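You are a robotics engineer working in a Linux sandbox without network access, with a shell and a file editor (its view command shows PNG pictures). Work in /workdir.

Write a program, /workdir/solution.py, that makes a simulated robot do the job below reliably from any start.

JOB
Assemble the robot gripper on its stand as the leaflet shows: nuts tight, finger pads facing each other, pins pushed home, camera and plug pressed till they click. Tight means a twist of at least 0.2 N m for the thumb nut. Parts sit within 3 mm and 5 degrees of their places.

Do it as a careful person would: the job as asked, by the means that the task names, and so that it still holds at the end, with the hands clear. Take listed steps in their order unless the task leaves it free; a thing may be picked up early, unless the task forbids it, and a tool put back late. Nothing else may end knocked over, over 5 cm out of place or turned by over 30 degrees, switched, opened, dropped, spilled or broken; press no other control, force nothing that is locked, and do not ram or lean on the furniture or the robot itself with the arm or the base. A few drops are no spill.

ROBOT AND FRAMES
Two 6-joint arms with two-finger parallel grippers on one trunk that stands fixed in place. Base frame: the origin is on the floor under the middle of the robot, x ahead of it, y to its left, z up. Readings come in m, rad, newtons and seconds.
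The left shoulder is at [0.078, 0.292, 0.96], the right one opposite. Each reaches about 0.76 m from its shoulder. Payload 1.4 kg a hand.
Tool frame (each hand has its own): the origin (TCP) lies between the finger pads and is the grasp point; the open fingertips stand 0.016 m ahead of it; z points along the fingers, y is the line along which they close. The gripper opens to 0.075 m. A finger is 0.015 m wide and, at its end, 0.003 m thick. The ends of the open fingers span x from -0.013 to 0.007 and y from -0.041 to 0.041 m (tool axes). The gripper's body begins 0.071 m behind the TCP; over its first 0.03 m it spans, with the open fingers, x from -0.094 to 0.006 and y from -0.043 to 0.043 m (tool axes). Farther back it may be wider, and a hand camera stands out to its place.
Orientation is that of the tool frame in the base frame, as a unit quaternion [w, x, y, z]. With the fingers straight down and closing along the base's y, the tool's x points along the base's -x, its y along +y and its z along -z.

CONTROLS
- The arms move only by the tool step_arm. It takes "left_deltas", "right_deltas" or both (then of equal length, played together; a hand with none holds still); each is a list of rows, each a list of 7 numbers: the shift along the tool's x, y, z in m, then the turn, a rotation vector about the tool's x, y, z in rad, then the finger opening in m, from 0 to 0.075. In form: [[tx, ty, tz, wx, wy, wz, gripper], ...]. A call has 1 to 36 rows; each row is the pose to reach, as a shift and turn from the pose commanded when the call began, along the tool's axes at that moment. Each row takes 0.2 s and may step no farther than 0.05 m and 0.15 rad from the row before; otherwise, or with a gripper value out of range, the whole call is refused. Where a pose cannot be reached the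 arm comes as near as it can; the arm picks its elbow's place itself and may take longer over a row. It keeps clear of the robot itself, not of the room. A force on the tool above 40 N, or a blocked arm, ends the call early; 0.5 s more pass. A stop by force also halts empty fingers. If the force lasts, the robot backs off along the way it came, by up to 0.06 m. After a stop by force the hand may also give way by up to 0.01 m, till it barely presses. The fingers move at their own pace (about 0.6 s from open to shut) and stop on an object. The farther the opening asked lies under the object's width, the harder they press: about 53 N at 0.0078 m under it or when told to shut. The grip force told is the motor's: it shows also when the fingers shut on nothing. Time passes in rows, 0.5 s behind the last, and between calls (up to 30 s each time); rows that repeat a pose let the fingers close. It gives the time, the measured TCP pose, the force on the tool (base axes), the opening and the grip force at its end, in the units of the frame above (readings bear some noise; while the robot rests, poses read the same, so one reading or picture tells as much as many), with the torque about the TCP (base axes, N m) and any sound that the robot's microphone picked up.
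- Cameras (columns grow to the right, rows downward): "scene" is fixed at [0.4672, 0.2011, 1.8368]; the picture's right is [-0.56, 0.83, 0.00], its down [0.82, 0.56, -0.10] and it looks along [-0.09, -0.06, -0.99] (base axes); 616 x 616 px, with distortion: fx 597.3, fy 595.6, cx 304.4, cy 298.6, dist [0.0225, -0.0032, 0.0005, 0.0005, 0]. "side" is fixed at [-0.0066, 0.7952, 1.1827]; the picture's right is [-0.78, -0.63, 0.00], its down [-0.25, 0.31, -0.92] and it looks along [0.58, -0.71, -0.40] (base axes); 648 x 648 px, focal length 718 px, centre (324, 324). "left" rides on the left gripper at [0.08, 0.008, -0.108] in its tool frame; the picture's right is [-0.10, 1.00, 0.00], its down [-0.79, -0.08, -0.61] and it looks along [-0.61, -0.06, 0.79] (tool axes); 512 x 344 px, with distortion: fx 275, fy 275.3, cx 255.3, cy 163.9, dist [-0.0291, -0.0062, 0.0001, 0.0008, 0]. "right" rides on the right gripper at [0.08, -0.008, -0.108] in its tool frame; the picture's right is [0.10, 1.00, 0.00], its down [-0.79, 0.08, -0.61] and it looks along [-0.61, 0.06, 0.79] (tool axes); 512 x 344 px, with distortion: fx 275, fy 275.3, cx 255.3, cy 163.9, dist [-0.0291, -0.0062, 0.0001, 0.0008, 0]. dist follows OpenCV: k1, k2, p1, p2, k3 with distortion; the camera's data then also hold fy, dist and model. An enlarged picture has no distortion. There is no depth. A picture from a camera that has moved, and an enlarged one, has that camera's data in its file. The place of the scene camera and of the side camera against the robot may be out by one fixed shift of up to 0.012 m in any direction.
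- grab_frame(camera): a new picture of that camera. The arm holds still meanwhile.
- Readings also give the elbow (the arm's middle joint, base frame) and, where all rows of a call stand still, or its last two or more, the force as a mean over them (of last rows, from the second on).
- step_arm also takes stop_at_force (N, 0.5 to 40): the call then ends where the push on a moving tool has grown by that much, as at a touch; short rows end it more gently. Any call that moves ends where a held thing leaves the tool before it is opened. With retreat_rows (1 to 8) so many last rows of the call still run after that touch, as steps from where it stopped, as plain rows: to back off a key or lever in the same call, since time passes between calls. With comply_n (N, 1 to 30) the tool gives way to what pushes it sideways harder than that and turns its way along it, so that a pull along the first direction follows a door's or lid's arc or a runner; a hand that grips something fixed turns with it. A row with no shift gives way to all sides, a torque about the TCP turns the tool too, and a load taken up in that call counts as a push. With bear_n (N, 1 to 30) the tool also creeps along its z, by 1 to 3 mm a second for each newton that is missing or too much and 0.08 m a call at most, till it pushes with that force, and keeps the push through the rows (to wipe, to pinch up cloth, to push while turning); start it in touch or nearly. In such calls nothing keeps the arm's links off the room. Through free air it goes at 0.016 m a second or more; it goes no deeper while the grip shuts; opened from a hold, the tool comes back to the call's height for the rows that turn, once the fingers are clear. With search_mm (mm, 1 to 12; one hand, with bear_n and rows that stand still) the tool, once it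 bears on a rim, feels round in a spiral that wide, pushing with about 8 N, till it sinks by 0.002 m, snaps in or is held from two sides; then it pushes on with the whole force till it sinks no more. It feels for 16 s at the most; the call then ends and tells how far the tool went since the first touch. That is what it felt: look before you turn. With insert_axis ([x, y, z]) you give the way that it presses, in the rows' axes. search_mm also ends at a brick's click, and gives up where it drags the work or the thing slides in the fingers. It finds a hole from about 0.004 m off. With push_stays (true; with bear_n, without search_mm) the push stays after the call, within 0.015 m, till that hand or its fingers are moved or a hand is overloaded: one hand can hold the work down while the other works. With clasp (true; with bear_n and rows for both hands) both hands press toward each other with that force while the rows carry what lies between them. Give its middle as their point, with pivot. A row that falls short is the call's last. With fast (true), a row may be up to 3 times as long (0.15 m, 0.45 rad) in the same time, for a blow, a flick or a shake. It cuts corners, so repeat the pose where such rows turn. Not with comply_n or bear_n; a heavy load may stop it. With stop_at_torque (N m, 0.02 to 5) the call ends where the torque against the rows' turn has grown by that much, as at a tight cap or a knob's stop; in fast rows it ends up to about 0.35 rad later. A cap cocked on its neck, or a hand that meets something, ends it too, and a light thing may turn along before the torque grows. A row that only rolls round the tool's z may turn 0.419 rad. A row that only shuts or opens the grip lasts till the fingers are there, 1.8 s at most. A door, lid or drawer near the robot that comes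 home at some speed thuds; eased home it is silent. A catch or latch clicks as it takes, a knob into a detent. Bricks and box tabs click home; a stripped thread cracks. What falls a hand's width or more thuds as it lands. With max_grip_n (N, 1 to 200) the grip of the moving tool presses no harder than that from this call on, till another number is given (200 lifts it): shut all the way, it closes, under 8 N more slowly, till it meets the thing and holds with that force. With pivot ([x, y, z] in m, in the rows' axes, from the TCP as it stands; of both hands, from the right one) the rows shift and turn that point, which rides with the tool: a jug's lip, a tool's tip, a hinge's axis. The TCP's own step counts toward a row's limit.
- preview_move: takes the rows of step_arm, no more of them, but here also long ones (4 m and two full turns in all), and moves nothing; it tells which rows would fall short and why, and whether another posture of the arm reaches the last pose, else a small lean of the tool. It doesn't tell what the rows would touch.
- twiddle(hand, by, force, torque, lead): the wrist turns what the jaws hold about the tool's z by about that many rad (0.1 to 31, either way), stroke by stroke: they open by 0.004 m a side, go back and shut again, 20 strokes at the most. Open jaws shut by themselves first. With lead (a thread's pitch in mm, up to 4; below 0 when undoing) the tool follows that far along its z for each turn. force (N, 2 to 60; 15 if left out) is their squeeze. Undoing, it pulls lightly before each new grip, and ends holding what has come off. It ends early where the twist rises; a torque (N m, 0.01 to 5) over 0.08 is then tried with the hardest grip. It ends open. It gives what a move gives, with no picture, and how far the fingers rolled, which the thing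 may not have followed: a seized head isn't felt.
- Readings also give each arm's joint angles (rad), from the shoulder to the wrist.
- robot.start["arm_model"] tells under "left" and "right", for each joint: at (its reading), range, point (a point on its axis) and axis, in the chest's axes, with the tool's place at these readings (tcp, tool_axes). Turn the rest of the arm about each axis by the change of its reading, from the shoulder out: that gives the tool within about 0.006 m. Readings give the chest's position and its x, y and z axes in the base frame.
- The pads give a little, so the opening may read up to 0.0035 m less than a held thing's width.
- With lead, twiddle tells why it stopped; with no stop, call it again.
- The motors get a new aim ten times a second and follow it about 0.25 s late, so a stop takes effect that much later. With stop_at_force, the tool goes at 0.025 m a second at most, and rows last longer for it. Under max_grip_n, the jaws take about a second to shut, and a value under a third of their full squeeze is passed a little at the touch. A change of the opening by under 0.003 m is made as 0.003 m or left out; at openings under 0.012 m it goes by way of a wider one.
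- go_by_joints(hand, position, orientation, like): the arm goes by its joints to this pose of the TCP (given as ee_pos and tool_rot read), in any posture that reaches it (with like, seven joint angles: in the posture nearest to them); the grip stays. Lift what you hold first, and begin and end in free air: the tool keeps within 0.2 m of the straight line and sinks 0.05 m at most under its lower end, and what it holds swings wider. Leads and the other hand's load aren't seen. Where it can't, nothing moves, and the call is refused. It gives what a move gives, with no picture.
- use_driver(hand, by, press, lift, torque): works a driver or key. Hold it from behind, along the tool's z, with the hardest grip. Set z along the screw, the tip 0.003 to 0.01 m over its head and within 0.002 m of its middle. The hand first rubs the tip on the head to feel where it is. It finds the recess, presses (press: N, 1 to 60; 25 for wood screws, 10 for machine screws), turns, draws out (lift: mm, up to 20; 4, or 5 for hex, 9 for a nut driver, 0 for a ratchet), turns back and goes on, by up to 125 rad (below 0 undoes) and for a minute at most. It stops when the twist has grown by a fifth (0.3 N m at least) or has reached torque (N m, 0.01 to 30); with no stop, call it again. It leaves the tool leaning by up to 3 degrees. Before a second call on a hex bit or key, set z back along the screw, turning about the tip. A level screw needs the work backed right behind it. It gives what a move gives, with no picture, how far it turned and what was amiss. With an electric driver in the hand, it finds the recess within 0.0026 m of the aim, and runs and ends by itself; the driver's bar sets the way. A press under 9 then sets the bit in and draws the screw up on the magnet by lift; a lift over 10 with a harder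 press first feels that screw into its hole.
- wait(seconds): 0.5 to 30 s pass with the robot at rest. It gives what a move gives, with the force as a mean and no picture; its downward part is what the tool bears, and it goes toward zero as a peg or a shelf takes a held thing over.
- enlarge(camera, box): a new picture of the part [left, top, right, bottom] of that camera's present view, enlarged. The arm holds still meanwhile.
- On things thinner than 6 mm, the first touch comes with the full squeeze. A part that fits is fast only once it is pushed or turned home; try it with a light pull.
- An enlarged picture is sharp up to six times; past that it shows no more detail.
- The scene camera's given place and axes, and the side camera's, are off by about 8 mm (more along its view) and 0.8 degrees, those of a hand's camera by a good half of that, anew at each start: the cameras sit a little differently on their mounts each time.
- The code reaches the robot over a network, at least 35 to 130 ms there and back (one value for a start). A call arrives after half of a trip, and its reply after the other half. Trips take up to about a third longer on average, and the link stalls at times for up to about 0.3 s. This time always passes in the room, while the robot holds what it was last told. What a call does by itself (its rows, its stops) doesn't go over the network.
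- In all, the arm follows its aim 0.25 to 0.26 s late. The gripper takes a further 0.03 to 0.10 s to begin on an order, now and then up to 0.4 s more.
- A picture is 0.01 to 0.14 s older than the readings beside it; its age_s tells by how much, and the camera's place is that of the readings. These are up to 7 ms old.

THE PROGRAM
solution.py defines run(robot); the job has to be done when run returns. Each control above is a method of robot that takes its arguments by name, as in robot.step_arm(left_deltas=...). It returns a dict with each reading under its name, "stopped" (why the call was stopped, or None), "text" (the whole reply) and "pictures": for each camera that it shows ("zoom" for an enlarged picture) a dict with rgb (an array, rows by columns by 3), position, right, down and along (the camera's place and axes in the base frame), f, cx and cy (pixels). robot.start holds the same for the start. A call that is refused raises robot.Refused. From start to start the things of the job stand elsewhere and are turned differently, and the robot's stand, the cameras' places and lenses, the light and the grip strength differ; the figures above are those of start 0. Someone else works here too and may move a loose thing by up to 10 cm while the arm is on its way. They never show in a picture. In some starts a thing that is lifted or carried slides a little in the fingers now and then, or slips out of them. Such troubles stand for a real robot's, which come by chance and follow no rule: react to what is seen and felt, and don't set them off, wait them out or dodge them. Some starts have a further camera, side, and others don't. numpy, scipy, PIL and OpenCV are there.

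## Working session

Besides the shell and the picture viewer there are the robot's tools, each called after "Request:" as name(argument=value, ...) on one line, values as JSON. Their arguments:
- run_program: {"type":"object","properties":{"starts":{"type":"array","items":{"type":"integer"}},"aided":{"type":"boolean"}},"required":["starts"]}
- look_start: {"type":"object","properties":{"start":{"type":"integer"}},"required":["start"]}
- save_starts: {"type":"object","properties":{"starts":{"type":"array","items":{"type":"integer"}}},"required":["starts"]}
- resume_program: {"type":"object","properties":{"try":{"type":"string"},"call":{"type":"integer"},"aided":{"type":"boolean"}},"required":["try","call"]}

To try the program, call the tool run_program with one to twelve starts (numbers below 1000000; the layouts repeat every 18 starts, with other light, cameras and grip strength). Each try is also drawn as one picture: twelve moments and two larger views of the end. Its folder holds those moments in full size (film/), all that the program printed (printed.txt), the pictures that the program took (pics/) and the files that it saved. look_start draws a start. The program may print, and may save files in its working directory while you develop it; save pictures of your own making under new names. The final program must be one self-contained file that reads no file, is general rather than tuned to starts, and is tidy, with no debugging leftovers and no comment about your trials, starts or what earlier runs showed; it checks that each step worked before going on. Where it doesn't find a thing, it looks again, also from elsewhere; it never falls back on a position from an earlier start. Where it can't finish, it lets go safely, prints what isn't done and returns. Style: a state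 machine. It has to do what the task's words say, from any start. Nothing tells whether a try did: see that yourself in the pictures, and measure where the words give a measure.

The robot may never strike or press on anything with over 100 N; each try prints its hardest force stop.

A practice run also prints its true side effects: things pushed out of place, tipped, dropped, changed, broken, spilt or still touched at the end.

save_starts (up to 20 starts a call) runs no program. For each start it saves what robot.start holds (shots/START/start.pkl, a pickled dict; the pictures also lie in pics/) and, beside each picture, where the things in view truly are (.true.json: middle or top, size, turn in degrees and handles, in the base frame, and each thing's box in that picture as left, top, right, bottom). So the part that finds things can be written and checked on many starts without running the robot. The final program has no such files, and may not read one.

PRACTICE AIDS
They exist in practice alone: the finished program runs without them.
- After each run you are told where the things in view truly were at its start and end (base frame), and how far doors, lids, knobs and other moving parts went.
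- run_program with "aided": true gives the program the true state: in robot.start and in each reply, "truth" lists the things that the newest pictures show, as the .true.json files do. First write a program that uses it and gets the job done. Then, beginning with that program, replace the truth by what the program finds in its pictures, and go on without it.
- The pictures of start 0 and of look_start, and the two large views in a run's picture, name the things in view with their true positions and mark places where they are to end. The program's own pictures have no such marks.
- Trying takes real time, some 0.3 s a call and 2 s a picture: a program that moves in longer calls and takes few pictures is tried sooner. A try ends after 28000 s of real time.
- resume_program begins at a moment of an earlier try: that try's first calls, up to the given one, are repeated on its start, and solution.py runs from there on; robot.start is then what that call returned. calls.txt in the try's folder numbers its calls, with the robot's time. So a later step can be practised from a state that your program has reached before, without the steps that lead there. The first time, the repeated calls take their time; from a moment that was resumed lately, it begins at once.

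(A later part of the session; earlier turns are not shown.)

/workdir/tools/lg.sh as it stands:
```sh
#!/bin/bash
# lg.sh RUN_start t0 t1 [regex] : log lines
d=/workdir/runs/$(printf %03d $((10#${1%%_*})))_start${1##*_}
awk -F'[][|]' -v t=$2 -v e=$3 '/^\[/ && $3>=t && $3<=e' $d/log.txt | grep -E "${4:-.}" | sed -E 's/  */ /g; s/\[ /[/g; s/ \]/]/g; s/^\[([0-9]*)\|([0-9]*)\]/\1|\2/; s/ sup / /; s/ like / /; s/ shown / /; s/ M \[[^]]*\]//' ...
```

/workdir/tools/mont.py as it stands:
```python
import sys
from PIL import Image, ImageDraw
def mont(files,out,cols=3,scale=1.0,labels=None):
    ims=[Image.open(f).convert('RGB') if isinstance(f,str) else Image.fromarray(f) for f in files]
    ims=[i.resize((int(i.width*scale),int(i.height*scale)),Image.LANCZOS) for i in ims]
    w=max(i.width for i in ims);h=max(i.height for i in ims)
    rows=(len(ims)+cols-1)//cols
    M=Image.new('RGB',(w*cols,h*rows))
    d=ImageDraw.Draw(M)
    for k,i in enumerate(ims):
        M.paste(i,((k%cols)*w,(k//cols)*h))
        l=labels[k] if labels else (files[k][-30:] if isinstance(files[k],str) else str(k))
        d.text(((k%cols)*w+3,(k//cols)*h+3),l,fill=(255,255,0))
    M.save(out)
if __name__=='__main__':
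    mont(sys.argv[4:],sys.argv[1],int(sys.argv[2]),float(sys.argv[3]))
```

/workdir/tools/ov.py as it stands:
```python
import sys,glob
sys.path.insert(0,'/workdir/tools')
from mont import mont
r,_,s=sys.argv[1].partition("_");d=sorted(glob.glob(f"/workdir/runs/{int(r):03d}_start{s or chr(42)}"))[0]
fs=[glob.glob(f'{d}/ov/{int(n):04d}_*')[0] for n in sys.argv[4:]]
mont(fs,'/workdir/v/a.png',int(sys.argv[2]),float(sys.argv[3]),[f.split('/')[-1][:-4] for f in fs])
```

```bash
cd /workdir; cat src/h_hand.py src/f_belief.py src/z_dev.py
```

```text
# ---------------------------------------------------------------- the hands

OPEN = 0.075
TIP = 14.4
JAW_LEVELS = np.array([(TIP, -4.0, 2.8), (-0.8, -16.6, 5.3), (-13.9, -25, 7.5), (-30.6, -35.6, 14.5),
                       (-45, -90, 20.5), (-70, -94, 25)])
PLAY = spread(0.45, 0.09)
FRICTION = np.array([2.2, 7, 3, 3, 3.5, 2.8]) * 1e-3
STIFFNESS = np.array([80, 80, 80, 10, 10, 10.0])
WRIST = 2.4


def jaw_corners(z):
    """The corners (mm) of a shut jaw's section at the tool's z."""
    far, thick = (np.interp(-z, -JAW_LEVELS[:, 0], JAW_LEVELS[:, k]) for k in (1, 2))
    return np.array([(far, 0, z), (6.6, 0, z), (6.6, thick, z), (far, thick, z)])


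def round_about(corners, step):
    """Points every `step` or so along a closed outline."""
    return np.vstack([np.linspace(a, b, int(np.linalg.norm(b - a) / step) + 1, endpoint=False)
                      for a, b in zip(corners, np.roll(corners, -1, 0))])


def block(x, y, z):
    return np.array([(a, b, c) for a in x for b in y for c in z], float)


class Gripper:
    """The gripper in its tool frame: as balls to keep clear with, as solids that hide things, and as an outline."""

    def __init__(self):
        levels = [(TIP, 3.5), (10, 4), (6, 4), (1, 5), (-4, 5), (-9, 5), (-14, 5), (-20, 6), (-26, 6), (-32, 7),
                  (-38, 8), (-45, 9), (-54, 11), (-63, 11)]
        self.jaw = np.vstack([round_about(jaw_corners(z), step) for z, step in levels]) * MM
        plate = np.vstack([round_about(block((-90, 3), (-44, 44), [z])[[0, 1, 3, 2]], 13) for z in (-74, -94)])
        floor = block(np.linspace(-77, -10, 6), np.linspace(-31, 31, 6), [-74])
        more = [(-44, 0, z, 32) for z in (-115, -140, -166)] + [(x, 0, -116, 12) for x in (5, 25, 45, 65)]
        more += [(90, 0, -120, 24), (-1, 56, -80, 12), (-1, -56, -80, 12)]
        self.body = np.vstack([np.c_[plate, np.full(len(plate), 5)], np.c_[floor, np.full(len(floor), 5)], more]) * MM

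    def jaws(self, opening):
        jaw = self.jaw + EY * opening / 2
        return np.vstack([jaw, jaw * [1, -1, 1]])

    def balls(self, opening):
        return np.vstack([np.pad(self.jaws(opening), ((0, 0), (0, 1))), self.body])

    @staticmethod
    @functools.lru_cache(64)
    def solids(opening):
        pieces = [block((-94, 8), (-65, 65), (-64, -100)), block((-76, -12), (-32, 32), (-100, -200)),
                  block((0, 105), (-20, 20), (-125, -140))]
        for levels in ((TIP, -0.8, -13.9), (-13.9, -30.6), (-30.6, -45, -70)):
            corners = np.vstack([jaw_corners(z) for z in levels]) + EY * opening / 2 / MM
            pieces += [corners, corners * [1, -1, 1]]
        return [(N, far + MM, middle, radius + 2 * MM) for N, far, middle, radius in (hull(p * MM) for p in pieces)]

    @staticmethod
    @functools.lru_cache(8)
    def outline(opening):
        shape = Shape()
        for side in (np.array([1, 1, 1]), np.array([1, -1, 1])):
            inner = (np.array([(-35.6, 0, -30.6), (-16.6, 0, -0.8), (-4.2, 0, 13.2), (6.2, 0, 13.2)])
                     + EY * opening / 2 / MM) * side
            outer = (np.array([(6.5, 2.8, 13.6), (6.8, 7.5, -13.9), (7.1, 22.4, -50)]) + EY * opening / 2 / MM) * side
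            for a, b in zip(inner, inner[1:]):
                shape.line(a, b, EX - EZ, -EY * side + EZ - EX)
            for a, b in zip(outer, outer[1:]):
                shape.line(a, b, EX - EZ, EY * side)
        return shape


GRIPPER = Gripper()


class Mishap(Exception):
    """A move did not go as it should."""


class HeldBack(Mishap):
    """The hand has come up against something."""


class Hand:
    """One arm. It is told where its tool should truly be, and makes up for the errors that the belief knows of."""

    def __init__(self, robot, name, belief):
        model = robot.start["arm_model"][name]
        self.robot, self.name = robot, name
        self.side = 1 if name == "left" else -1
        self.kinematics = Kinematics(model, np.array(robot.start["chest position"]))
        A = adjoint(pose(self.kinematics.foot))
        self.base = Frame(belief, None, pose(), A @ spread([15, 15, 10], 1.2) @ A.T)
        self.joints = Joints(belief, self.base, self.kinematics)
        self.play = Frame(belief, self.joints, pose(), PLAY)
        self.tool = Frame(belief, self.play, pose(), spread([0.7, 0.7, 2], 0.2))
        self.told = pose(robot.start[name + "_ee_pos"], np.array(model["tool_axes"]).T)
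        self.mount = inv(self.told) @ Picture(robot.start["pictures"][name]).told
        self.camera = Frame(belief, self.tool, self.mount, spread([2.6, 2.8, 5.4], 0.35))
        self.joints.read(self.kinematics.solve(self.told)[0])
        self.reply, self.asked, self.held, self.moves, self.clicks = robot.start, OPEN, None, 0, 0
        self.aim, self.sag, self.lag = self.q, np.zeros(6), np.zeros(6)

    @property
    def q(self):
        return self.joints.q

    @property
    def opening(self):
        return self.reply[self.name + "_opening"]

    @property
    def force(self):
        return np.array(self.reply.get(self.name + "_mean force", self.reply[self.name + "_wrist_force"]))

    def read(self, told):
        """Take a new reading of the tool's pose."""
        way = np.linalg.norm(difference(self.told, told) * [1, 1, 1, 0.2, 0.2, 0.2])
        self.play.fade(math.exp(-way / 0.08), PLAY)
        self.told = told
        self.joints.read(self.kinematics.solve(told)[0])

    def take(self, reply):
        w, *xyz = reply[self.name + "_tool_rot"]
        self.reply = reply
        self.moves += 1
        heard = " ".join(line for line in reply["text"].splitlines() if line.startswith("heard"))
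        self.clicks += heard.count("snap") + heard.count("click") - heard.count("pop")
        self.read(pose(reply[self.name + "_ee_pos"], Rotation.from_quat([*xyz, w]).as_matrix()))
        return reply

    def reach(self, T):
        """For many tool poses: roughly the joint readings there, and the room left within the arm's limits."""
        return self.kinematics.solve(inv(self.base.T) @ T, self.joints.errors[:6])

    def readings_for(self, T):
        """The joint readings at which the tool truly is at T."""
        true = q = self.kinematics.solve(inv(self.base.T) @ T @ inv(self.play.local @ self.tool.local))[0]
        for _ in range(3):
            q = true - self.joints.terms(q, self.joints.lag_at(q)) @ self.joints.errors
        return q

    def balls(self, q, opening, load=None, at=None):
        """For many joint readings: the middles and the radii of balls that cover the forearm, the hand and a load."""
        _, elbow, pitch, wrist, T = self.kinematics.frames(q + self.joints.errors[:6])
        T = T if at is None else inv(self.base.T) @ at
        local = GRIPPER.balls(opening)
        if load is not None:
            local = np.vstack([local, np.c_[load, np.zeros(len(load))]])
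        motor = np.cross(wrist - pitch, np.cross(EZ, (pitch - self.kinematics.foot) * [1, 1, 0]))
        motor /= np.linalg.norm(motor, axis=-1, keepdims=True)
        arm = [elbow + (pitch - elbow) * s for s in np.linspace(0, 1, 6)] + [wrist + motor * s for s in (-0.065, 0.04)]
        middles = np.concatenate([local[:, :3] @ T[:, :3, :3].transpose(0, 2, 1) + T[:, None, :3, 3], np.stack(arm, 1)], 1)
        return apply(self.base.T, middles), np.concatenate([local[:, 3], [0.057] * 6, [0.046] * 2])

    def solids(self):
        """What the arm hides, in the room's frame."""
        middles, radii = self.balls(self.q[None], self.opening)
        cube = block(*[(-1, 1)] * 3)
        pieces = [np.vstack([middles[0, k] + 0.73 * radii[k] * cube for k in ends]) for ends in ((-8, -3), (-3, -2, -1))]
        return [hull(piece) for piece in pieces] + moved(GRIPPER.solids(self.opening), self.tool.T)

    def send(self, aims, openings, **options):
        """Give the motors a row of aims (joint angles), with more between them where a step is too long."""
        rows, last = [], self.aim
        for aim, opening in zip(aims, np.broadcast_to(openings, len(aims))):
            d = difference(*self.kinematics.frames(np.array([last, aim]))[-1])
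            count = int(max(np.linalg.norm(d[:3]) / 0.046, np.linalg.norm(d[3:]) / 0.14)) + 1
            rows += [(q, float(np.clip(opening, 0, OPEN))) for q in np.linspace(last, aim, count + 1)[1:]]
            last = aim
        for k in range(0, len(rows), 36):
            part, openings = zip(*rows[k:k + 36])
            deltas = inv(self.kinematics.frames(self.aim)[-1]) @ self.kinematics.frames(np.array(part))[-1]
            deltas = [[*map(float, D[:3, 3]), *map(float, rotvec(D)), o] for D, o in zip(deltas, openings)]
            reply = self.robot.step_arm(**{self.name + "_deltas": deltas}, **options)
            short = "out of reach" in reply["text"]
            for aim in [] if reply["stopped"] or short else part[:-1]:
                self.joints.pass_by(aim - self.sag - self.lag)
            self.aim, self.asked = part[-1], openings[-1]
            if self.take(reply)["stopped"] or short:
                self.anchor()
                if not reply["stopped"]:
                    raise Mishap("the arm could not follow")
                break
        if self.held and self.asked == 0 and self.opening < 3 * MM:
            raise Mishap(f"the {self.held.kind.name} has left the hand")
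        return reply

    def anchor(self):
        """After a stop the motors' aim is not known, so set it to where the arm is."""
        self.aim = self.q
        with contextlib.suppress(self.robot.Refused):
            self.take(self.robot.go_by_joints(hand=self.name, position=self.told[:3, 3].tolist(), orientation=quat(self.told),
                                              like=list(self.reply[self.name + "_joint angles"])))

    def pushing(self, force, point):
        """The wrench in the tool's frame for a force at a point of the room."""
        force, point = force @ self.tool.T[:3, :3], apply(inv(self.tool.T), point)
        return np.concatenate([force, np.cross(point, force)])

    def lever(self, q, T):
        """The lever that a push along the z of a pose has on the wrist, which bears no more than WRIST (N m)."""
        pitch = apply(inv(T) @ self.base.T, self.kinematics.frames(q + self.joints.errors[:6])[2])
        return np.linalg.norm(pitch[..., :2], axis=-1)

    def give(self, wrench):
        """How far the aim must lie beyond the joints for the tool to exert a force and torque (tool frame)."""
        return self.kinematics.jacobian(self.q).T @ wrench / STIFFNESS

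    def follow(self, postures, openings=None, push=None, **options):
        """Go through joint readings that lie a row apart, aiming off by the sag and the friction.

        In touch with something, `push` is the wrench to exert, or one for each row. Else the sag is learnt anew.
        """
        aims, begin, last = [], self.q, self.q
        self.lag = (self.aim - self.q - self.sag).clip(-FRICTION, FRICTION)
        for q, wrench in zip(postures, np.broadcast_to(0 if push is None else push, (len(postures), 6))):
            self.lag, last = (self.lag + 4 * (q - last)).clip(-FRICTION, FRICTION), q
            aims.append(np.clip(q + self.sag + self.lag + (self.give(wrench) if wrench.any() else 0), *self.kinematics.range.T))
        reply = self.send(aims, self.asked if openings is None else openings, **options)
        if reply["stopped"] and not options and not np.any(push):
            raise Mishap(reply["stopped"])
        if push is None and not reply["stopped"]:
            share = 0.4 + 0.6 * ramp(np.abs(postures[-1] - begin).max(), 0.03, 0.2)
            self.sag = (self.sag + share * (postures[-1] - self.q)).clip(-0.06, 0.06)
        return reply

    def spaced(self, corners, step=0.04):
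        """Postures a row apart along straight lines in the joints' space."""
        out = []
        for a, b in zip(corners, corners[1:]):
            T = self.kinematics.frames(np.linspace(a, b, 9))[-1]
            size = np.array([difference(A, B) for A, B in zip(T, T[1:])]).reshape(8, 2, 3)
            count = int(8 * (np.linalg.norm(size, axis=2) / [step, 3.3 * step]).max()) + 1
            out.append(np.linspace(a, b, count + 1)[1:])
        return np.vstack(out)

    def line(self, *goals, step=0.02):
        """Postures that take the tool along straight lines through some poses."""
        poses = []
        for A, B in zip((self.tool.T,) + goals, goals):
            d = difference(A, B)
            count = int(max(np.linalg.norm(d[:3]) / step, np.linalg.norm(d[3:]) / 0.12)) + 1
            poses += [between(A, B, (k + 1) / count) for k in range(count)]
        return np.array([self.readings_for(T) for T in poses])

    def go(self, *goals, step=0.02, opening=None, **options):
        return self.follow(self.line(*goals, step=step), opening, **options)

    def grip(self, opening, **options):
        return self.follow(np.array([self.q] * 3), opening, **options)


def folded(swing):
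    """Joint angles with the hand drawn in, high over the bench; the swing counts toward the other arm."""
    return np.array([swing, -0.48, 2.0, 1.46, math.pi / 2, 0.7])


# ---------------------------------------------------------------- what is believed to be where

def spread(shift, turn):
    """A covariance from deviations in mm and degrees, one number or three each."""
    return np.diag(np.concatenate([np.ones(3) * shift * MM, np.ones(3) * turn * DEG]) ** 2)


def difference(A, B):
    """The six numbers that nudge the pose A to B."""
    D = inv(A) @ B
    return np.concatenate([D[:3, 3], rotvec(D)])


def apart(A, B):
    """How far two poses differ, a turn counting as the way that it makes at 50 mm."""
    return np.linalg.norm(difference(A, B) * [1, 1, 1, 0.05, 0.05, 0.05])


class Frame:
    """A pose in a parent frame whose error is a part of the belief."""

    def __init__(self, belief, parent, local, covariance):
        self.belief, self.parent, self.local = belief, parent, local
        self.at = belief.add(self, covariance)

    def correct(self, d):
        self.local = nudge(self.local, d)

    def slope(self):
        return np.eye(6)

    @property
    def T(self):
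        return self.parent.T @ self.local if self.parent else self.local

    def jacobian(self):
        """How this frame moves in itself with each error of the belief."""
        J = adjoint(inv(self.local)) @ self.parent.jacobian() if self.parent else np.zeros((6, len(self.belief.P)))
        J[:, self.at] += self.slope()
        return J

    def seen_from(self, other):
        """The pose in another frame (None: the room), and its Jacobian."""
        if other is None:
            return self.T, self.jacobian()
        M = inv(other.T) @ self.T
        return M, self.jacobian() - adjoint(inv(M)) @ other.jacobian()

    def doubt(self, other=None):
        J = self.seen_from(other)[1]
        return J @ self.belief.P @ J.T

    def attach(self, parent):
        """Ride with another parent from now on."""
        self.local, J = self.seen_from(parent)
        self.parent = parent
        P = self.belief.P
        P[self.at] = J @ P
        P[:, self.at] = P @ J.T

    def reset(self, parent, local, covariance):
        self.parent, self.local = parent, local
        self.belief.P[self.at] = self.belief.P[:, self.at] = 0
        self.loosen(covariance)

    def loosen(self, covariance):
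        self.belief.P[self.at, self.at] += covariance

    def shift_by(self, D):
        """Move by D in its own frame, taking the doubt along."""
        A, P = adjoint(inv(D)), self.belief.P
        self.local = self.local @ D
        P[self.at] = A @ P[self.at]
        P[:, self.at] = P[:, self.at] @ A.T

    def fade(self, share, covariance):
        """Keep only a share of what was learnt about an error that comes and goes."""
        self.local = between(pose(), self.local, share)
        self.belief.P[self.at] *= share
        self.belief.P[:, self.at] *= share
        self.loosen((1 - share ** 2) * covariance)


class Joints(Frame):
    """The tool as the joints really put it: their readings err by offsets, scales, sag and backlash."""

    DEVIATION = np.concatenate([np.array([0.5, 1.8, 1.8, 3, 3, 3]) * DEG, [0.015] * 6, [0.05, 0.05, 0.05, 0.15, 0.001]])
    USUAL = np.array([0, 0.8, 1.2, 1.0, math.pi / 2, 0])

    def __init__(self, belief, parent, kinematics):
        super().__init__(belief, parent, pose(), np.diag(self.DEVIATION ** 2))
        self.kinematics = kinematics
        self.errors = np.zeros(len(self.DEVIATION))
        self.errors[-1] = 0.002
        self.q, self.lag, self._slope = None, 0.0, None

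    def terms(self, q, lag):
        _, elbow, pitch, wrist, T = self.kinematics.frames(q)
        out = unit((pitch - self.kinematics.foot) * [1, 1, 0])
        elbow, pitch, hand = (np.array([elbow, pitch, (wrist + T[:3, 3]) / 2]) - self.kinematics.foot) @ out
        A = np.zeros((6, len(self.errors)))
        A[:, :6], A[:, 6:12] = np.eye(6), np.diag(q - self.USUAL)
        A[1, 12], A[1, 13], A[2, 14], A[3, 15] = pitch - 0.4, elbow - 0.15, pitch - elbow - 0.22, hand - pitch
        A[0, 16] = -lag
        return A

    def lag_at(self, q):
        """Which side of its backlash the first joint is on after going straight to q."""
        return float(np.clip(self.lag + (q[0] - self.q[0]) / 0.003, -1, 1)) if self.q is not None else 0.0

    def pass_by(self, q):
        self.lag, self.q = self.lag_at(q), q

    def read(self, q):
        self.pass_by(q)
        self.correct(0)

    def correct(self, d):
        self.errors = self.errors + d
        self.local = self.kinematics.frames(self.q + self.terms(self.q, self.lag) @ self.errors)[-1]
        self._slope = None

    def slope(self):
        if self._slope is None:
            A = self.terms(self.q, self.lag)
            self._slope = self.kinematics.jacobian(self.q + A @ self.errors) @ A
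        return self._slope


class Belief:
    """One Kalman filter over the errors of the cameras, the arms and the things."""

    def __init__(self):
        self.P = np.zeros((0, 0))
        self.frames = []

    def add(self, frame, covariance):
        at = slice(len(self.P), len(self.P) + len(covariance))
        self.P = np.pad(self.P, (0, len(covariance)))
        self.P[at, at] = covariance
        self.frames.append(frame)
        return at

    def learn(self, frame, viewer, M, H, g):
        """Take in a fit of `frame` as seen from `viewer`: the normal equations H, g at the pose M."""
        total = np.zeros(len(self.P))
        for _ in range(3):
            now, J = frame.seen_from(viewer)
            gain = self.P @ J.T @ np.linalg.inv(np.eye(6) + H @ J @ self.P @ J.T)
            step = gain @ (g - H @ (difference(M, now) - J @ total)) - total
            total += step
            for other in self.frames:
                other.correct(step[other.at])
            if np.abs(step).max() < 0.002:
                break
        self.P -= gain @ H @ J @ self.P
        self.P = (self.P + self.P.T) / 2


# ================================================================ DEV
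import os, pickle, time, sys, traceback, glob
np.set_printoptions(precision=3, suppress=True, linewidth=200)
LOG = open("log.txt", "w", buffering=1)
def log(*a): print(f"[{DEV['calls']}|{time.time()-DEV['t0']:.0f}]", *a, file=LOG)
DEV = {'calls': 0, 't0': time.time(), 'n': 0}
class Counting:
    def __init__(s, robot): s._r = robot
    def __getattr__(s, k):
        v = getattr(s._r, k)
        if k in ('start', 'Refused'): return v
        def call(**kw):
            r = v(**kw); DEV['calls'] += 1
            if k not in ('enlarge', 'grab_frame'):
                h = 'left' if 'left_deltas' in kw or kw.get('hand') == 'left' else 'right'
                rows = kw.get(h + '_deltas')
                o = {a: b for a, b in kw.items() if not a.endswith('_deltas')}
                extra = [l for l in r['text'].split('\n') if not l.startswith(('left_', 'right_', 'time', 'chest'))]
                log('  ', k.replace('step_arm', 'mv'), h[0], len(rows or ()), (np.array(rows[-1]) * [1e3, 1e3, 1e3, 57.3, 57.3, 57.3, 1e3]).round(1) if rows else '', o or '', 'F', r.get(h + '_mean force', r[h + '_wrist_force']), 'M', r[h + '_wrist_torque'], 'o', round(r[h + '_opening'] * 1e3, 1), r[h + '_grasp_force'], 'STOP ' + str(r['stopped']) if r['stopped'] else '', ' '.join(l for l in extra if 'allow a turn' not in l and l != r['stopped'])[:300])
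            return r
        return call
def _shared():
    d = {}
    for k, v in globals().items():
        if isinstance(v, Kind): d[k] = v; d[k + '.shape'] = v.shape
        elif isinstance(v, type) and v.__module__ == Kind.__module__: d[k] = v
    return d
def save_state(job, name):
    ids = {id(v): k for k, v in _shared().items()}; ids[id(job.world.scene.robot)] = 'robot'
    class P(pickle.Pickler):
        def persistent_id(s, o): return ids.get(id(o))
    w = job.world; room = w.room
    for e in [w.scene, *w.eyes.values()]: e.kept = []
    keep = room and (room.cells, room.voxels, room.maps)
    if room: room.cells = room.voxels = room.maps = None
    with open(f"ck_{DEV['calls']}_{name}.pkl", 'wb') as f: P(f).dump((DEV['calls'], job))
    if room: room.cells, room.voxels, room.maps = keep
def load_state(path, robot):
    d = _shared(); d['robot'] = robot
    class U(pickle.Unpickler):
        def persistent_load(s, k): return d[k]
    DEV['calls'], job = U(open(path, 'rb')).load()
    room = job.world.room
    if room: room.cells = room._grid(room.CELL, [1, 1, 0])[:, :, 0]; room.voxels = room._grid(room.VOXEL, [1, 1, 1])
    return job
def overlay(fit, name):
    pic, s = fit.picture, fit.sight
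    im = (255 * (pic.raw / 255.) ** 0.8).astype(np.uint8)
    if len(s.X) and s.found is not None:
        for p, w, k in zip(s.project(fit.M)[0], s.misses(fit.M, 1.5)[1], s.kind):
            x, y = np.round(p).astype(int)
            if 0 <= x < im.shape[1] and 0 <= y < im.shape[0]: im[y:y + 2, x:x + 2] = ((0, 255, 0) if k != CREASE else (0, 255, 255)) if w > 0.3 else (255, 0, 255)
    os.makedirs('ov', exist_ok=True); DEV['n'] += 1
    cv2.imwrite(f"ov/{DEV['n']:04d}_{DEV['calls']}_{name}.jpg", im[..., ::-1], [cv2.IMWRITE_JPEG_QUALITY, 92])
_fit = World.fit
def fit_logged(s, eye, frame, shape, blockers):
    M0 = frame.seen_from(eye.frame)[0]; sd = np.sqrt(np.diag(frame.doubt(eye.frame)))
    f = _fit(s, eye, frame, shape, blockers)
    name = frame.kind.name.split()[-1] + str(s.things.index(frame) if frame in s.things else '') if hasattr(frame, 'kind') else 'jaws'
    if f is not None:
        if DEV.get('rec') and name != 'jaws' and f.support > 0.25: pickle.dump((frame.kind.name, f.picture.raw, f.picture.f, f.picture.centre, f.picture.table, f.M, frame.doubt(eye.frame), blockers, eye.name, frame.parent is not None), open('fits.pkl', 'ab'))
        overlay(f, eye.name + '_' + name); d = difference(M0, f.M)
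        log(f"  fit#{DEV['n']} {eye.name} {name} sup {f.support:.2f} like {f.likeness:.2f} shown {f.shown*1e3:.0f} sur {f.surprise:.0f} z{f.picture.f/eye.lens.f:.1f} d", (d * [1e3, 1e3, 1e3, 57.3, 57.3, 57.3]).round(1), f"sd {np.linalg.norm(sd[:3])*1e3:.1f} {np.linalg.norm(sd[3:])*57.3:.1f}")
    return f
World.fit = fit_logged
_cand = World.candidates
def cand_logged(s, eye, kinds, *a, **k):
    out = _cand(s, eye, kinds, *a, **k)
    log('cand', eye.name, ' | '.join(f"{kd.name.split()[-1]} {m:.2f} {apply(T, kd.middle)[:2]}" for m, kd, T in out[:6]))
    return out
World.candidates = cand_logged
_send = Hand.send
def send_logged(s, aims, *a, **k):
    before = s.aim, s.q
    r = _send(s, aims, *a, **k)
    pickle.dump(dict(hand=s.name, before=before, aims=np.array(aims), q=s.q, sag=s.sag, W=np.r_[s.force @ s.told[:3, :3], 0, 0, 0], J=s.kinematics.jacobian(s.q), stop=r['stopped'], call=DEV['calls'], o=s.opening), open('moves.pkl', 'ab'))
    return r
Hand.send = send_logged
def off(A, B): return (difference(A, B) * [1e3, 1e3, 1e3, 57.3, 57.3, 57.3]).round(1)
def report(job):
    for t in job.world.things: log(t.kind.name, t.middle, f"yaw {heading(t.T[:3,0])/DEG:.1f} up", t.T[2, :3].round(2), f"trust {t.trust:.2f}")
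    for h in job.world.hands: log(h.name, 'off', h.joints.errors[:6] / DEG, 'tool', difference(pose(), h.tool.local)[:3] / MM, 'cam', difference(h.mount, h.camera.local)[:3] / MM)
def STATE(job, state):
    if state.__name__ in ('choose',): save_state(job, state.__name__)
    log('STATE', state.__name__)
    return None if DEV.get('until', lambda j, s: False)(job, state) else state()
def drive(job, state, until=lambda job, state: False):
    while state and not until(job, state):
        if state.__name__ in ('choose', 'bring'): save_state(job, state.__name__)
        log('STATE', state.__name__); state = state()
    save_state(job, 'end')
def resume(run, calls, robot):
    return upgrade(load_state(glob.glob(f'/workdir/runs/{run:03d}_*/ck_{calls}_*')[0], robot), robot)
def upgrade(job, robot):
    job.robot = robot
    for s, n in zip(job.steps, leaflet()):
        s.seat, s.depth, s.push, s.turns, s.lead, s.clicks, s.slack = n.seat, n.depth, n.push, n.turns, n.lead, n.clicks, n.slack
        for k, v in vars(n).items(): vars(s).setdefault(k, v)
    for h in job.world.hands: vars(h).setdefault('clicks', 0); h.kinematics.range[0, 1] = 1.25; h.kinematics.range[2, 0] = 0.39
    if job.world.room and not hasattr(job.world.room, 'leaflet'): job.world.room.shaded = np.zeros_like(job.world.room.floor); job.world.room.leaflet = job.world.room._leaflet()
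    for t in job.world.things: vars(t).setdefault('explained', np.zeros(3))
    for k, v in dict(banned=[], sought=set(), lost_at=None, taken_from=None, engaged=False, mishaps=0).items(): vars(job).setdefault(k, v)
    return job
def run(robot):
    robot = Counting(robot)
    try:
        exec(open('/workdir/exp.py').read(), {**globals(), 'robot': robot})
    except Exception:
        traceback.print_exc(file=LOG); print(traceback.format_exc()[-600:])
```

```bash
cd /workdir; python3 tools/st.py 39_65; W=150 tools/lg.sh 39_65 1440 1620 | head -120
```

```text
039_start65 SURVEY | 279 plat l2 p2 z1.4 | 349 brac l3 p1 z0.3 | 428 body l0 p1 z0.5 | 505 nut l3 p2 s37 z0.9 | 946 nut l9~ | 999 nut r4 p2 s32 z0.2 | 1367 fing l0 p2 z-0.1 | 1444 fing l13 p32 WITHDRAW PUT_BACK | 1911 fing r3 !the padded finger has shifted in the jaws RECOVER p15 WITHDRAW PUT_BACK | 2111 fing r4 !the padded finger has shifted in the jaws RECOVER p1 z0.2 | 2230 pin l3 p1 z1.9 REGRIP z0.2 | 2361 pin l9 p1 z0.9 | 2497 came l16~ | 2555 came l6~ | 2605 came l2 !the wrist camera has shifted in the jaws RECOVER p1 "snap "pop "snap z0.3 | 2735 plug r17~ | 2788 plug l5 | 2807 plug l5 p1 "snap z-0.6 FINISH2927 

716|1440 fit#324 scene pin6 0.58 0.93 125 sur 0 z5.9 d [0. -0. 0. 0. -0. -0.] sd 0.4 0.4
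717|1441 fit#325 scene pin7 0.59 0.93 128 sur 0 z5.9 d [0. -0. -0. 0. -0. -0.] sd 0.5 0.4
718|1442 fit#326 scene holder9 0.74 1.00 136 sur 0 z5.9 d [-0. 0. -0.1 -0. -0. -0.] sd 0.5 0.4
718|1442 fit#327 scene plug11 0.46 0.85 115 sur 0 z5.9 d [0. 0. 0. 0. -0. -0.] sd 0.5 0.6
719|1443 fit#328 scene finger13 0.70 0.82 216 sur 0 z5.9 d [-0. 0. 0. 0. 0. 0.] sd 0.4 0.2
719|1444 PLAN padded finger left 13.0 True take [0.209 -0.737 -0.643] leave [-0.024 -0.764 -0.645] [0.537 0.156 0.83]
719|1444 STATE take
719|1444 route 4 0.8
720|1448 mv l 22 [-28.1 79.8 133.8 25. 54.2 -112.5 58.] F [-8.4, -2.7, 2.6] o 56.8 0.0 
722|1450 fit#329 left jaws 0.75 0.00 258 sur 0 z1.5 d [0.1 0. -0. -0. -0. -0.] sd 0.2 0.2
723|1450 fit#330 left stand0 0.68 0.71 568 sur 2 z1.8 d [-0.3 0.7 -0.1 -0.1 0. -0.] sd 1.0 0.2
723|1450 fit#331 left plate4 0.60 0.71 204 sur 1 z1.8 d [-0.2 0.1 0. 0.1 0. 0.1] sd 0.6 0.4
724|1451 examine padded finger 0.59 sur 0 0.63 [0.2 0.1 0.2 0.1 -0.3 0.6]
724|1451 fit#332 left finger13 0.62 0.92 283 sur 0 z3.5 d [-0.1 0. -0.2 0. -0. 0.] sd 0.5 0.3
725|1453 mv l 4 [0.4 3.3 64.8 -0.1 -0.5 0.6 58.] F [0.1, -0.6, 1.2] o 56.8 0.1 
726|1454 fit#333 left finger13 0.67 0.87 270 sur 1 z4.2 d [0.4 1.3 -0.5 0.3 -0.1 0.1] sd 0.8 0.3
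726|1454 servo [-2.3 -1.8 -0.9 -0.3 -0.7 -0.8]
727|1455 mv l 1 [-3.9 -4.8 -5.7 0.2 -0.6 -0.8 58.] F [1.9, 0.4, 0.6] o 56.8 0.0 
728|1455 mv l 1 [4.8 -1.3 -3.9 0.2 0.6 0.2 58.] F [5.6, 2.0, -1.9] o 56.8 0.0 
729|1456 fit#334 left finger13 0.64 0.92 269 sur 4 z4.2 d [-0.4 0.4 -0.1 0.1 0. 0.] sd 0.6 0.3
729|1456 servo [-0.2 1.5 0.1 0.2 0.2 0.1]
730|1457 mv l 4 [-1.1 2.5 35.6 -0.3 -0.4 -0. 58.] F [-3.0, 0.3, 1.5] o 56.8 0.1 
731|1458 fit#335 left finger13 0.71 1.00 226 sur 5 z4.0 d [0.7 1.1 -0.1 0.2 -0.1 0.1] sd 0.7 0.3
731|1458 servo [1.5 -2. 0.8 0.2 -0.2 0.3]
732|1458 mv l 1 [2.3 -2.8 0.6 0.2 -0.1 0.3 58.] F [-7.4, -1.3, 1.7] o 56.8 0.1 
733|1459 fit#336 left finger13 0.70 1.00 185 sur 3 z4.2 d [-0.1 1.2 -0.6 0.2 -0.1 0.] sd 0.5 0.2
733|1459 servo [-0.3 1.1 -0.3 -0.1 0. -0.2]
734|1461 mv l 3 [1. -1. -0.7 0.2 0. 0.2 0.] F [1.39, 0.45, 0.2] o 17.0 52.8 
735|1463 mv l 5 [27.4 -1.4 -29. 0.3 0. 0.2 0.] F [0.2, -0.5, -2.1] o 17.0 53.0 
735|1463 STATE carry
736|1464 examine padded finger 0.57 sur 0 None
736|1464 fit#337 left finger13 0.57 1.00 91 sur 0 z3.1 d [-0.5 -0. 0.4 0. 0.3 0.1] sd 2.4 1.6
736|1464 STATE bring
736|1464 route 3 0.4
737|1467 mv l 6 [106.5 103.8 -55.6 -14. 0.8 12.5 0.] F [-1.7, -0.8, -5.4] o 17.0 52.7 
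738|1468 examine padded finger 0.56 sur 0 None
738|1468 fit#338 left finger13 0.56 1.00 91 sur 0 z3.1 d [-0. 0. 0.5 0. 0.2 0.1] sd 1.2 0.9
739|1470 fit#339 left nut8 0.69 0.58 176 sur 47 z5.5 d [2. -1.6 2.2 -0.1 -0.7 0.2] sd 1.0 0.7
740|1471 fit#340 left body2 0.40 0.79 264 sur 12 z1.9 d [1.1 -0.1 -0.8 0.1 -0.1 0.1] sd 0.9 0.2
740|1471 wider 0.34 0.69 [0. -2. 0.7 -0.2 -0.1 -0.2]
740|1471 fit#341 left bracket1 0.94 1.00 225 sur 2 z1.9 d [-0.1 -0.1 1.1 -0.1 -0. -0.] sd 0.8 0.2
740|1471 fit#342 left stand0 0.85 0.94 114 sur 4 z1.9 d [0.2 -0.5 -0.6 -0.2 -0.1 -0.] sd 0.6 0.2
740|1471 STATE enter
741|1475 mv l 4 [11.2 11.3 9. -2.8 1.9 -0.3 0.] F [-5.3, -2.0, -1.6] o 17.0 52.5 
742|1476 examine padded finger 0.53 sur 0 None
742|1476 fit#343 left finger13 0.53 1.00 91 sur 0 z3.1 d [0.1 0.1 0.4 0. -0. 0.1] sd 1.2 0.9
743|1477 fit#344 left finger12 0.29 0.78 49 sur 10 z5.4 d [-1.4 -0. 0.1 -0.1 -0.2 0.] sd 1.0 0.7
743|1477 wider 0.25 0.72 [-0.6 1.2 -0.7 -0.5 0.2 0.]
744|1478 fit#345 left nut10 0.06 0.00 118 sur 0 z4.8 d [-0. -0.1 0. -0. 0. 0.] sd 1.3 0.8
745|1478 fit#346 left body2 0.62 1.00 173 sur 6 z1.8 d [-0.9 0.2 -1.1 0. 0.1 0.1] sd 1.3 0.3
745|1478 fit#347 left finger13 0.53 1.00 93 sur 0 z3.1 d [0.1 0.1 0.3 0. 0. 0.1] sd 1.0 0.8
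745|1478 fit#348 left body2 0.67 1.00 173 sur 1 z1.8 d [-0.3 0. 0.4 0. 0.1 0.] sd 0.8 0.2
745|1478 servo [-20.8 -11. -5.6 2. -1.5 -0.3]
746|1480 mv l 2 [-22.4 -10.1 -3.4 1.5 -1.5 -0.5 0.] F [-6.7, -1.4, -0.3] o 17.0 53.3 
747|1481 mv l 1 [-2. -2.3 0.2 0.4 -0.3 -0.3 0.] F [-10.4, -1.4, -0.5] o 17.0 53.0 
748|1483 mv l 1 [-2.3 0.1 0.9 0. -0.1 -0.2 0.] F [-5.5, -0.7, 0.2] o 17.0 52.7 
749|1485 mv l 1 [0.3 -1.8 -1.3 0.4 -0.1 0.2 0.] F [-2.3, -0.4, 0.1] o 17.0 53.2 
750|1486 fit#349 left finger13 0.58 0.97 93 sur 0 z4.3 d [-0. 0.1 0.2 0. 0.1 0.1] sd 0.9 0.8
751|1487 fit#350 left body2 0.47 0.96 123 sur 8 z1.9 d [1. 0.2 0.3 0. -0.1 0.] sd 0.7 0.2
751|1487 servo [-1.2 -0.3 0.3 0. -0.4 -0.1]
752|1490 mv l 2 [1. 1. 1.4 -0.2 -0.1 0.2 0.] F [-2.7, 0.1, -0.5] o 17.0 53.6 
753|1491 mv l 1 [2.9 -0.8 -4. 0.8 0.1 0.3 0.] F [9.3, 1.5, -0.7] o 17.0 53.0 
754|1495 mv l 4 [-9.6 1.3 8.2 -0.6 -0.1 -0.3 0.] F [6.2, 0.2, 2.4] o 17.0 52.7 
755|1498 mv l 1 [-11.4 2.9 11. -1.3 -2.7 -0.4 0.] F [-9.8, -0.9, 3.4] o 17.0 53.2 
755|1498 at peck [0. 0.] [0.385 -1.271] [0.5 -0.4 23.1 0.2 -0.2 0.2]
756|1501 mv l 2 [23.5 -1.7 -16.6 1.5 3. 1. 0.] F [2.3, 0.2, 0.1] o 17.0 53.2 
757|1503 mv l 1 [-5.1 -0.3 -3. 0.3 -0.5 -0. 0.] F [0.9, 0.6, 0.4] o 17.0 53.0 
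758|1507 mv l 4 [-7.8 1.1 7.7 -0.5 0.5 -0.7 0.] F [-0.7, -0.6, 1.8] o 17.0 53.3 
759|1509 mv l 1 [-14.8 3.6 10.9 -1.4 -3.1 -1. 0.] F [6.1, 1.0, 6.8] o 17.0 52.7 
759|1509 at peck [-0.25 0.5] [-2.013 -0.508] [-1.5 0. 23.8 -0.2 0.3 0.]
760|1511 mv l 2 [18.3 -2. -16.6 1.3 2.7 1. 0.] F [7.8, 0.5, 1.3] o 17.0 52.9 
761|1514 mv l 1 [1.4 0.4 3.9 -0.4 -0.3 0.3 0.] F [0.1, 0.7, 0.8] o 17.0 53.0 
762|1518 mv l 4 [-2.9 -0.4 1.1 0.5 -0.2 0.1 0.] F [3.1, 0.5, 2.7] o 17.0 52.7 
763|1520 mv l 1 [-16.7 3.8 11.2 -1.6 -2.6 -1.1 0.] F [-7.0, -0.8, 2.8] o 17.0 52.7 
763|1520 at peck [0. 0.5] [-0.961 -0.681] [-0.2 0.3 23.1 -0.3 0.1 0.1]
764|1523 mv l 2 [18.3 -2.6 -17.1 1.6 2.7 1.1 0.] F [-2.1, 0.2, -1.6] o 17.0 52.8 
765|1525 mv l 1 [-3.7 -0.9 0.8 -0.1 -0.1 -0.3 0.] F [-0.1, -0.6, 0.8] o 17.0 52.7 
766|1528 mv l 4 [-5.2 -0.1 4.4 0. -0. -0. 0.] F [-0.6, -0.7, 2.1] o 17.0 52.5 
767|1531 mv l 1 [-13.6 3.5 10.6 -1.3 -2.7 -1. 0.] F [-4.2, -0.1, 6.1] o 17.0 53.5 
767|1531 at peck [0.25 0.75] [-0.273 -0.14] [0.2 -0.2 22.4 -0.9 -0.1 -0.3]
768|1533 mv l 2 [21.9 -3.1 -20.2 1.9 3. 1.6 0.] F [1.2, -0.2, -0.5] o 17.0 53.2 
769|1536 mv l 1 [-1.6 1.6 8. -1.1 -0.4 -0.7 0.] F [4.5, 0.4, 0.7] o 17.0 53.4 
770|1539 mv l 4 [-4.6 0.2 5.2 -0. -0. 0.1 0.] F [-0.4, 2.0, 3.0] o 17.0 52.9 
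771|1542 mv l 1 [-15.4 3.2 8.6 -1.1 -2.7 -0.6 0.] F [-6.4, -0.2, 5.0] o 17.0 52.9 
771|1542 at peck [0.75 1.] [0.722 0.919] [2.2 1.3 22.2 -0.2 -0.4 -0.]
772|1544 mv l 2 [25.1 -2.9 -16.9 1.7 3. 1.1 0.] F [7.5, 1.7, -0.6] o 17.0 53.3 
773|1547 mv l 4 [-10.6 0.4 7. -0.4 0.1 -0.8 0.] F [-0.2, -0.2, 2.5] o 17.0 52.7 
774|1549 mv l 1 [-17. 3. 8.4 -1.1 -3.1 -1. 0.] F [1.6, -0.1, 5.8] o 17.0 53.6 
774|1549 at peck [-0.75 1.5] [-1.335 -0.075] [-0.5 0.2 22.5 -0.8 0.2 -0.1]
775|1552 mv l 2 [16.5 -4.4 -17.3 1.2 2.7 1.1 0.] F [-5.3, -0.7, -0.2] o 17.0 52.7 
776|1554 mv l 1 [3.1 -1. -4.1 0.7 -0.3 0.3 0.] F [3.0, 0.1, -0.6] o 17.0 52.9 
777|1557 mv l 3 [-3.9 -0.1 2.7 0.1 -0.1 0. 0.] F [9.1, 1.0, 0.4] o 17.0 53.4 
778|1559 mv l 1 [-18.6 4.1 12.4 -1.7 -2.6 -1.1 0.] F [-1.6, -0.1, 5.8] o 17.0 52.9 
778|1559 at peck [1.75 -0.25] [0.683 0.744] [1.5 1.3 19.6 -0.1 -0.1 -0.]
779|1562 mv l 2 [23.7 -0.7 -10.2 0.8 2.9 0.9 0.] F [0.1, 0.5, -0.4] o 17.0 52.9 
780|1564 mv l 1 [0.7 -0.9 0.1 -0.1 -0.4 0.1 0.] F [1.1, -0.9, -0.6] o 17.0 53.0 
781|1566 examine padded finger 0.58 sur 0 None
781|1566 fit#351 left finger13 0.58 1.00 92 sur 0 z3.0 d [0. 0.1 0.3 -0. 0.1 0.] sd 1.1 0.9
782|1567 fit#352 left finger12 0.77 1.00 44 sur 0 z5.4 d [0.1 0.1 -0.2 -0. 0. 0.1] sd 0.9 0.6
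783|1568 fit#353 left nut8 0.91 0.88 40 sur 1 z5.8 d [0.2 -0.1 0.4 0. -0.1 -0.] sd 0.8 0.7
784|1570 fit#354 left nut10 0.48 0.65 97 sur 0 z5.3 d [-0.1 -0. 0. -0. 0. 0.] sd 0.6 0.7
785|1571 fit#355 left body2 0.57 0.96 124 sur 0 z1.9 d [0.1 0. 0.1 0. -0. 0.] sd 0.4 0.2
785|1571 fit#356 left bracket1 0.97 1.00 128 sur 1 z1.9 d [0.1 0.1 -0. 0. -0. 0.] sd 0.4 0.2
785|1571 fit#357 left finger13 0.59 1.00 92 sur 0 z3.0 d [0. 0. 0.2 -0. 0.1 0.] sd 1.0 0.8
785|1571 fit#358 left body2 0.57 0.96 124 sur 0 z1.9 d [0. 0. 0.1 0. -0. 0.] sd 0.3 0.2
785|1571 servo [1.1 0.2 -0.8 -0.2 0.1 0.2]
786|1574 mv l 2 [1.4 -0.3 -0.6 0.2 0.4 0.4 0.] F [2.8, 0.3, -0.3] o 17.0 53.0 
787|1576 mv l 2 [-6.2 -0.5 2.4 0.1 0.1 -0.1 0.] F [1.5, 0.3, 1.6] o 17.0 53.0 
788|1579 mv l 1 [-15.5 3. 8.7 -1.1 -2.7 -0.9 0.] F [3.0, -1.0, 3.5] o 17.0 53.2 
788|1579 at peck [0. 0.] [-0.069 0.266] [-0. 1.2 19.6 -0.1 0.1 -0.2]
789|1582 mv l 2 [17.9 -3.7 -14.4 1.1 2.3 0.7 0.] F [7.7, -0.1, -0.5] o 17.0 52.8 
790|1584 mv l 1 [-0.2 -0.6 -1.6 0.2 -0.1 0.1 0.] F [-7.3, -0.9, -1.3] o 17.0 53.5 
791|1586 mv l 2 [-4.1 -0.7 3.5 0.2 0. -0.3 0.] F [-0.6, 0.0, 1.3] o 17.0 52.8 
792|1589 mv l 1 [-15.5 2.8 8.7 -1.1 -2.7 -0.9 0.] F [-2.7, -2.8, 3.6] o 17.0 52.8 
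792|1589 at peck [0.25 -1.] [-0.622 0.609] [0.1 1. 18.9 0.4 -0.2 -0.3]
793|1592 mv l 3 [20.4 -2.5 -14.7 1.1 3.1 1.1 0.] F [-4.3, -1.1, -1.1] o 17.0 53.4 
794|1595 mv l 1 [7.6 0.2 0.2 0.5 0.1 0.9 0.] F [3.2, 1.7, -0.6] o 17.0 53.2 
795|1598 mv l 3 [-3.1 -0.2 4. 0.1 0.1 0.1 0.] F [7.1, 1.0, 0.9] o 17.0 52.6 
796|1600 mv l 1 [-20.1 4. 13.1 -1.6 -2.6 -1.5 0.] F [1.2, 1.6, 6.4] o 17.0 52.6 
796|1600 at peck [0.5 -1.25] [1.534 -0.648] [1.9 -0.1 20.2 0.5 -0.4 0.1]
```

```bash
cd /workdir; python3 tools/ov.py 39_65 4 0.75 336 337 339 340 341 343 344 346 349 350 352 355; W=170 tools/lg.sh 39_65 1600 1912 'peck|STATE|servo|wider|PLAN|more|ease' | head -70
```

```text
796|1600 at peck [0.5 -1.25] [1.534 -0.648] [1.9 -0.1 20.2 0.5 -0.4 0.1]
800|1610 at peck [-0.75 -1.5] [-0.842 -0.467] [-0.7 -0.3 19.7 0.1 -0.3 -0.1]
804|1619 at peck [1. 1.75] [0.417 -0.202] [1.5 1.4 19.2 -0.2 -0.4 -0.2]
808|1629 at peck [1. 2.] [0.747 0.584] [1.3 0.8 19.7 -0.3 -0.3 -0.1]
812|1640 at peck [-0.25 -2.25] [0.103 -1.037] [0.9 -0.1 19.9 0.5 -0.5 -0.1]
816|1650 at peck [0. 2.5] [-0.199 -0.358] [0.6 -0.2 20.5 -0.8 -0.2 0.2]
820|1660 at peck [0. 2.5] [0.14 0.549] [1. 1.1 20.2 -0.5 -0.4 0.2]
824|1670 at peck [-0.25 2.5] [-0.953 1.562] [0.3 1.4 20.2 -0.2 -0.3 -0.1]
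831|1680 servo [-0.5 -0. -0.2 0. -0. -0.4]
834|1688 at peck [0. 0.] [-1.523 -0.364] [0. 0.8 19.1 0.4 -0. -0.1]
838|1698 at peck [0.75 0.25] [0.365 -0.601] [1.9 0.2 20. -0.1 -0.1 0.2]
842|1708 at peck [0.25 1.5] [1.1 1.275] [1. 1.8 19.7 -0.2 -0.4 0.2]
846|1717 at peck [-1. 1.75] [-1.343 0.852] [-0.8 1.1 20.2 -0.2 -0.3 0.2]
850|1727 at peck [1.75 -1.5] [1.396 -0.66] [1.6 -0.3 19.7 0. -0.1 -0.1]
854|1737 at peck [-0.5 -2.5] [-0.978 -0.416] [-0.1 -0.5 20.4 0.5 -0.3 0.1]
858|1746 at peck [-0.25 -2.75] [-0.263 -0.951] [0.9 -0.2 19.8 0.7 -0.5 0.]
862|1756 at peck [-0.5 2.75] [-0.85 0.301] [-0.2 0.5 20. -0.5 -0.1 0.2]
866|1766 at peck [-0.25 2.75] [-0.702 1.59] [0.5 1.3 19.8 -0.1 -0.4 0.2]
870|1776 at peck [0. -3.] [-0.592 -0.645] [1.3 -0.4 20.5 0.6 -0.5 -0.2]
874|1784 at peck [0.25 -3.] [-0.308 -1.425] [-0.6 -0.7 20.1 0. 0.1 -0.1]
878|1794 at peck [3. 0.5] [2.04 -1.739] [3.2 -0.6 19.9 -1. -0.3 -0.2]
882|1803 at peck [3. 1.] [3.563 -0.916] [3.7 -0.9 20.2 -0.8 -0.1 0.]
886|1815 at peck [-1.75 -2.75] [-1.285 -1.736] [-0.9 -1.3 23.4 -0.1 -0.2 0.]
890|1826 at peck [1. 3.] [1.052 0.691] [1.5 0.8 19.9 -0.7 -0.3 -0.]
891|1828 STATE withdraw
892|1831 STATE put_back
892|1831 STATE set_down
895|1842 servo [-22.2 1.2 14.3 -0.2 0.4 -0.4]
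900|1847 servo [-7.4 3.2 5.9 -0.7 -1.8 -0.7]
905|1853 servo [-3.1 1.3 0.4 -0.2 -0.9 -0.5]
914|1865 STATE choose
940|1906 STATE choose
945|1911 PLAN padded finger right 2.7 True take [-0.085 -0.153 -0.985] leave [0.032 0.985 -0.172] [0.537 0.156 0.83]
945|1911 STATE take
```

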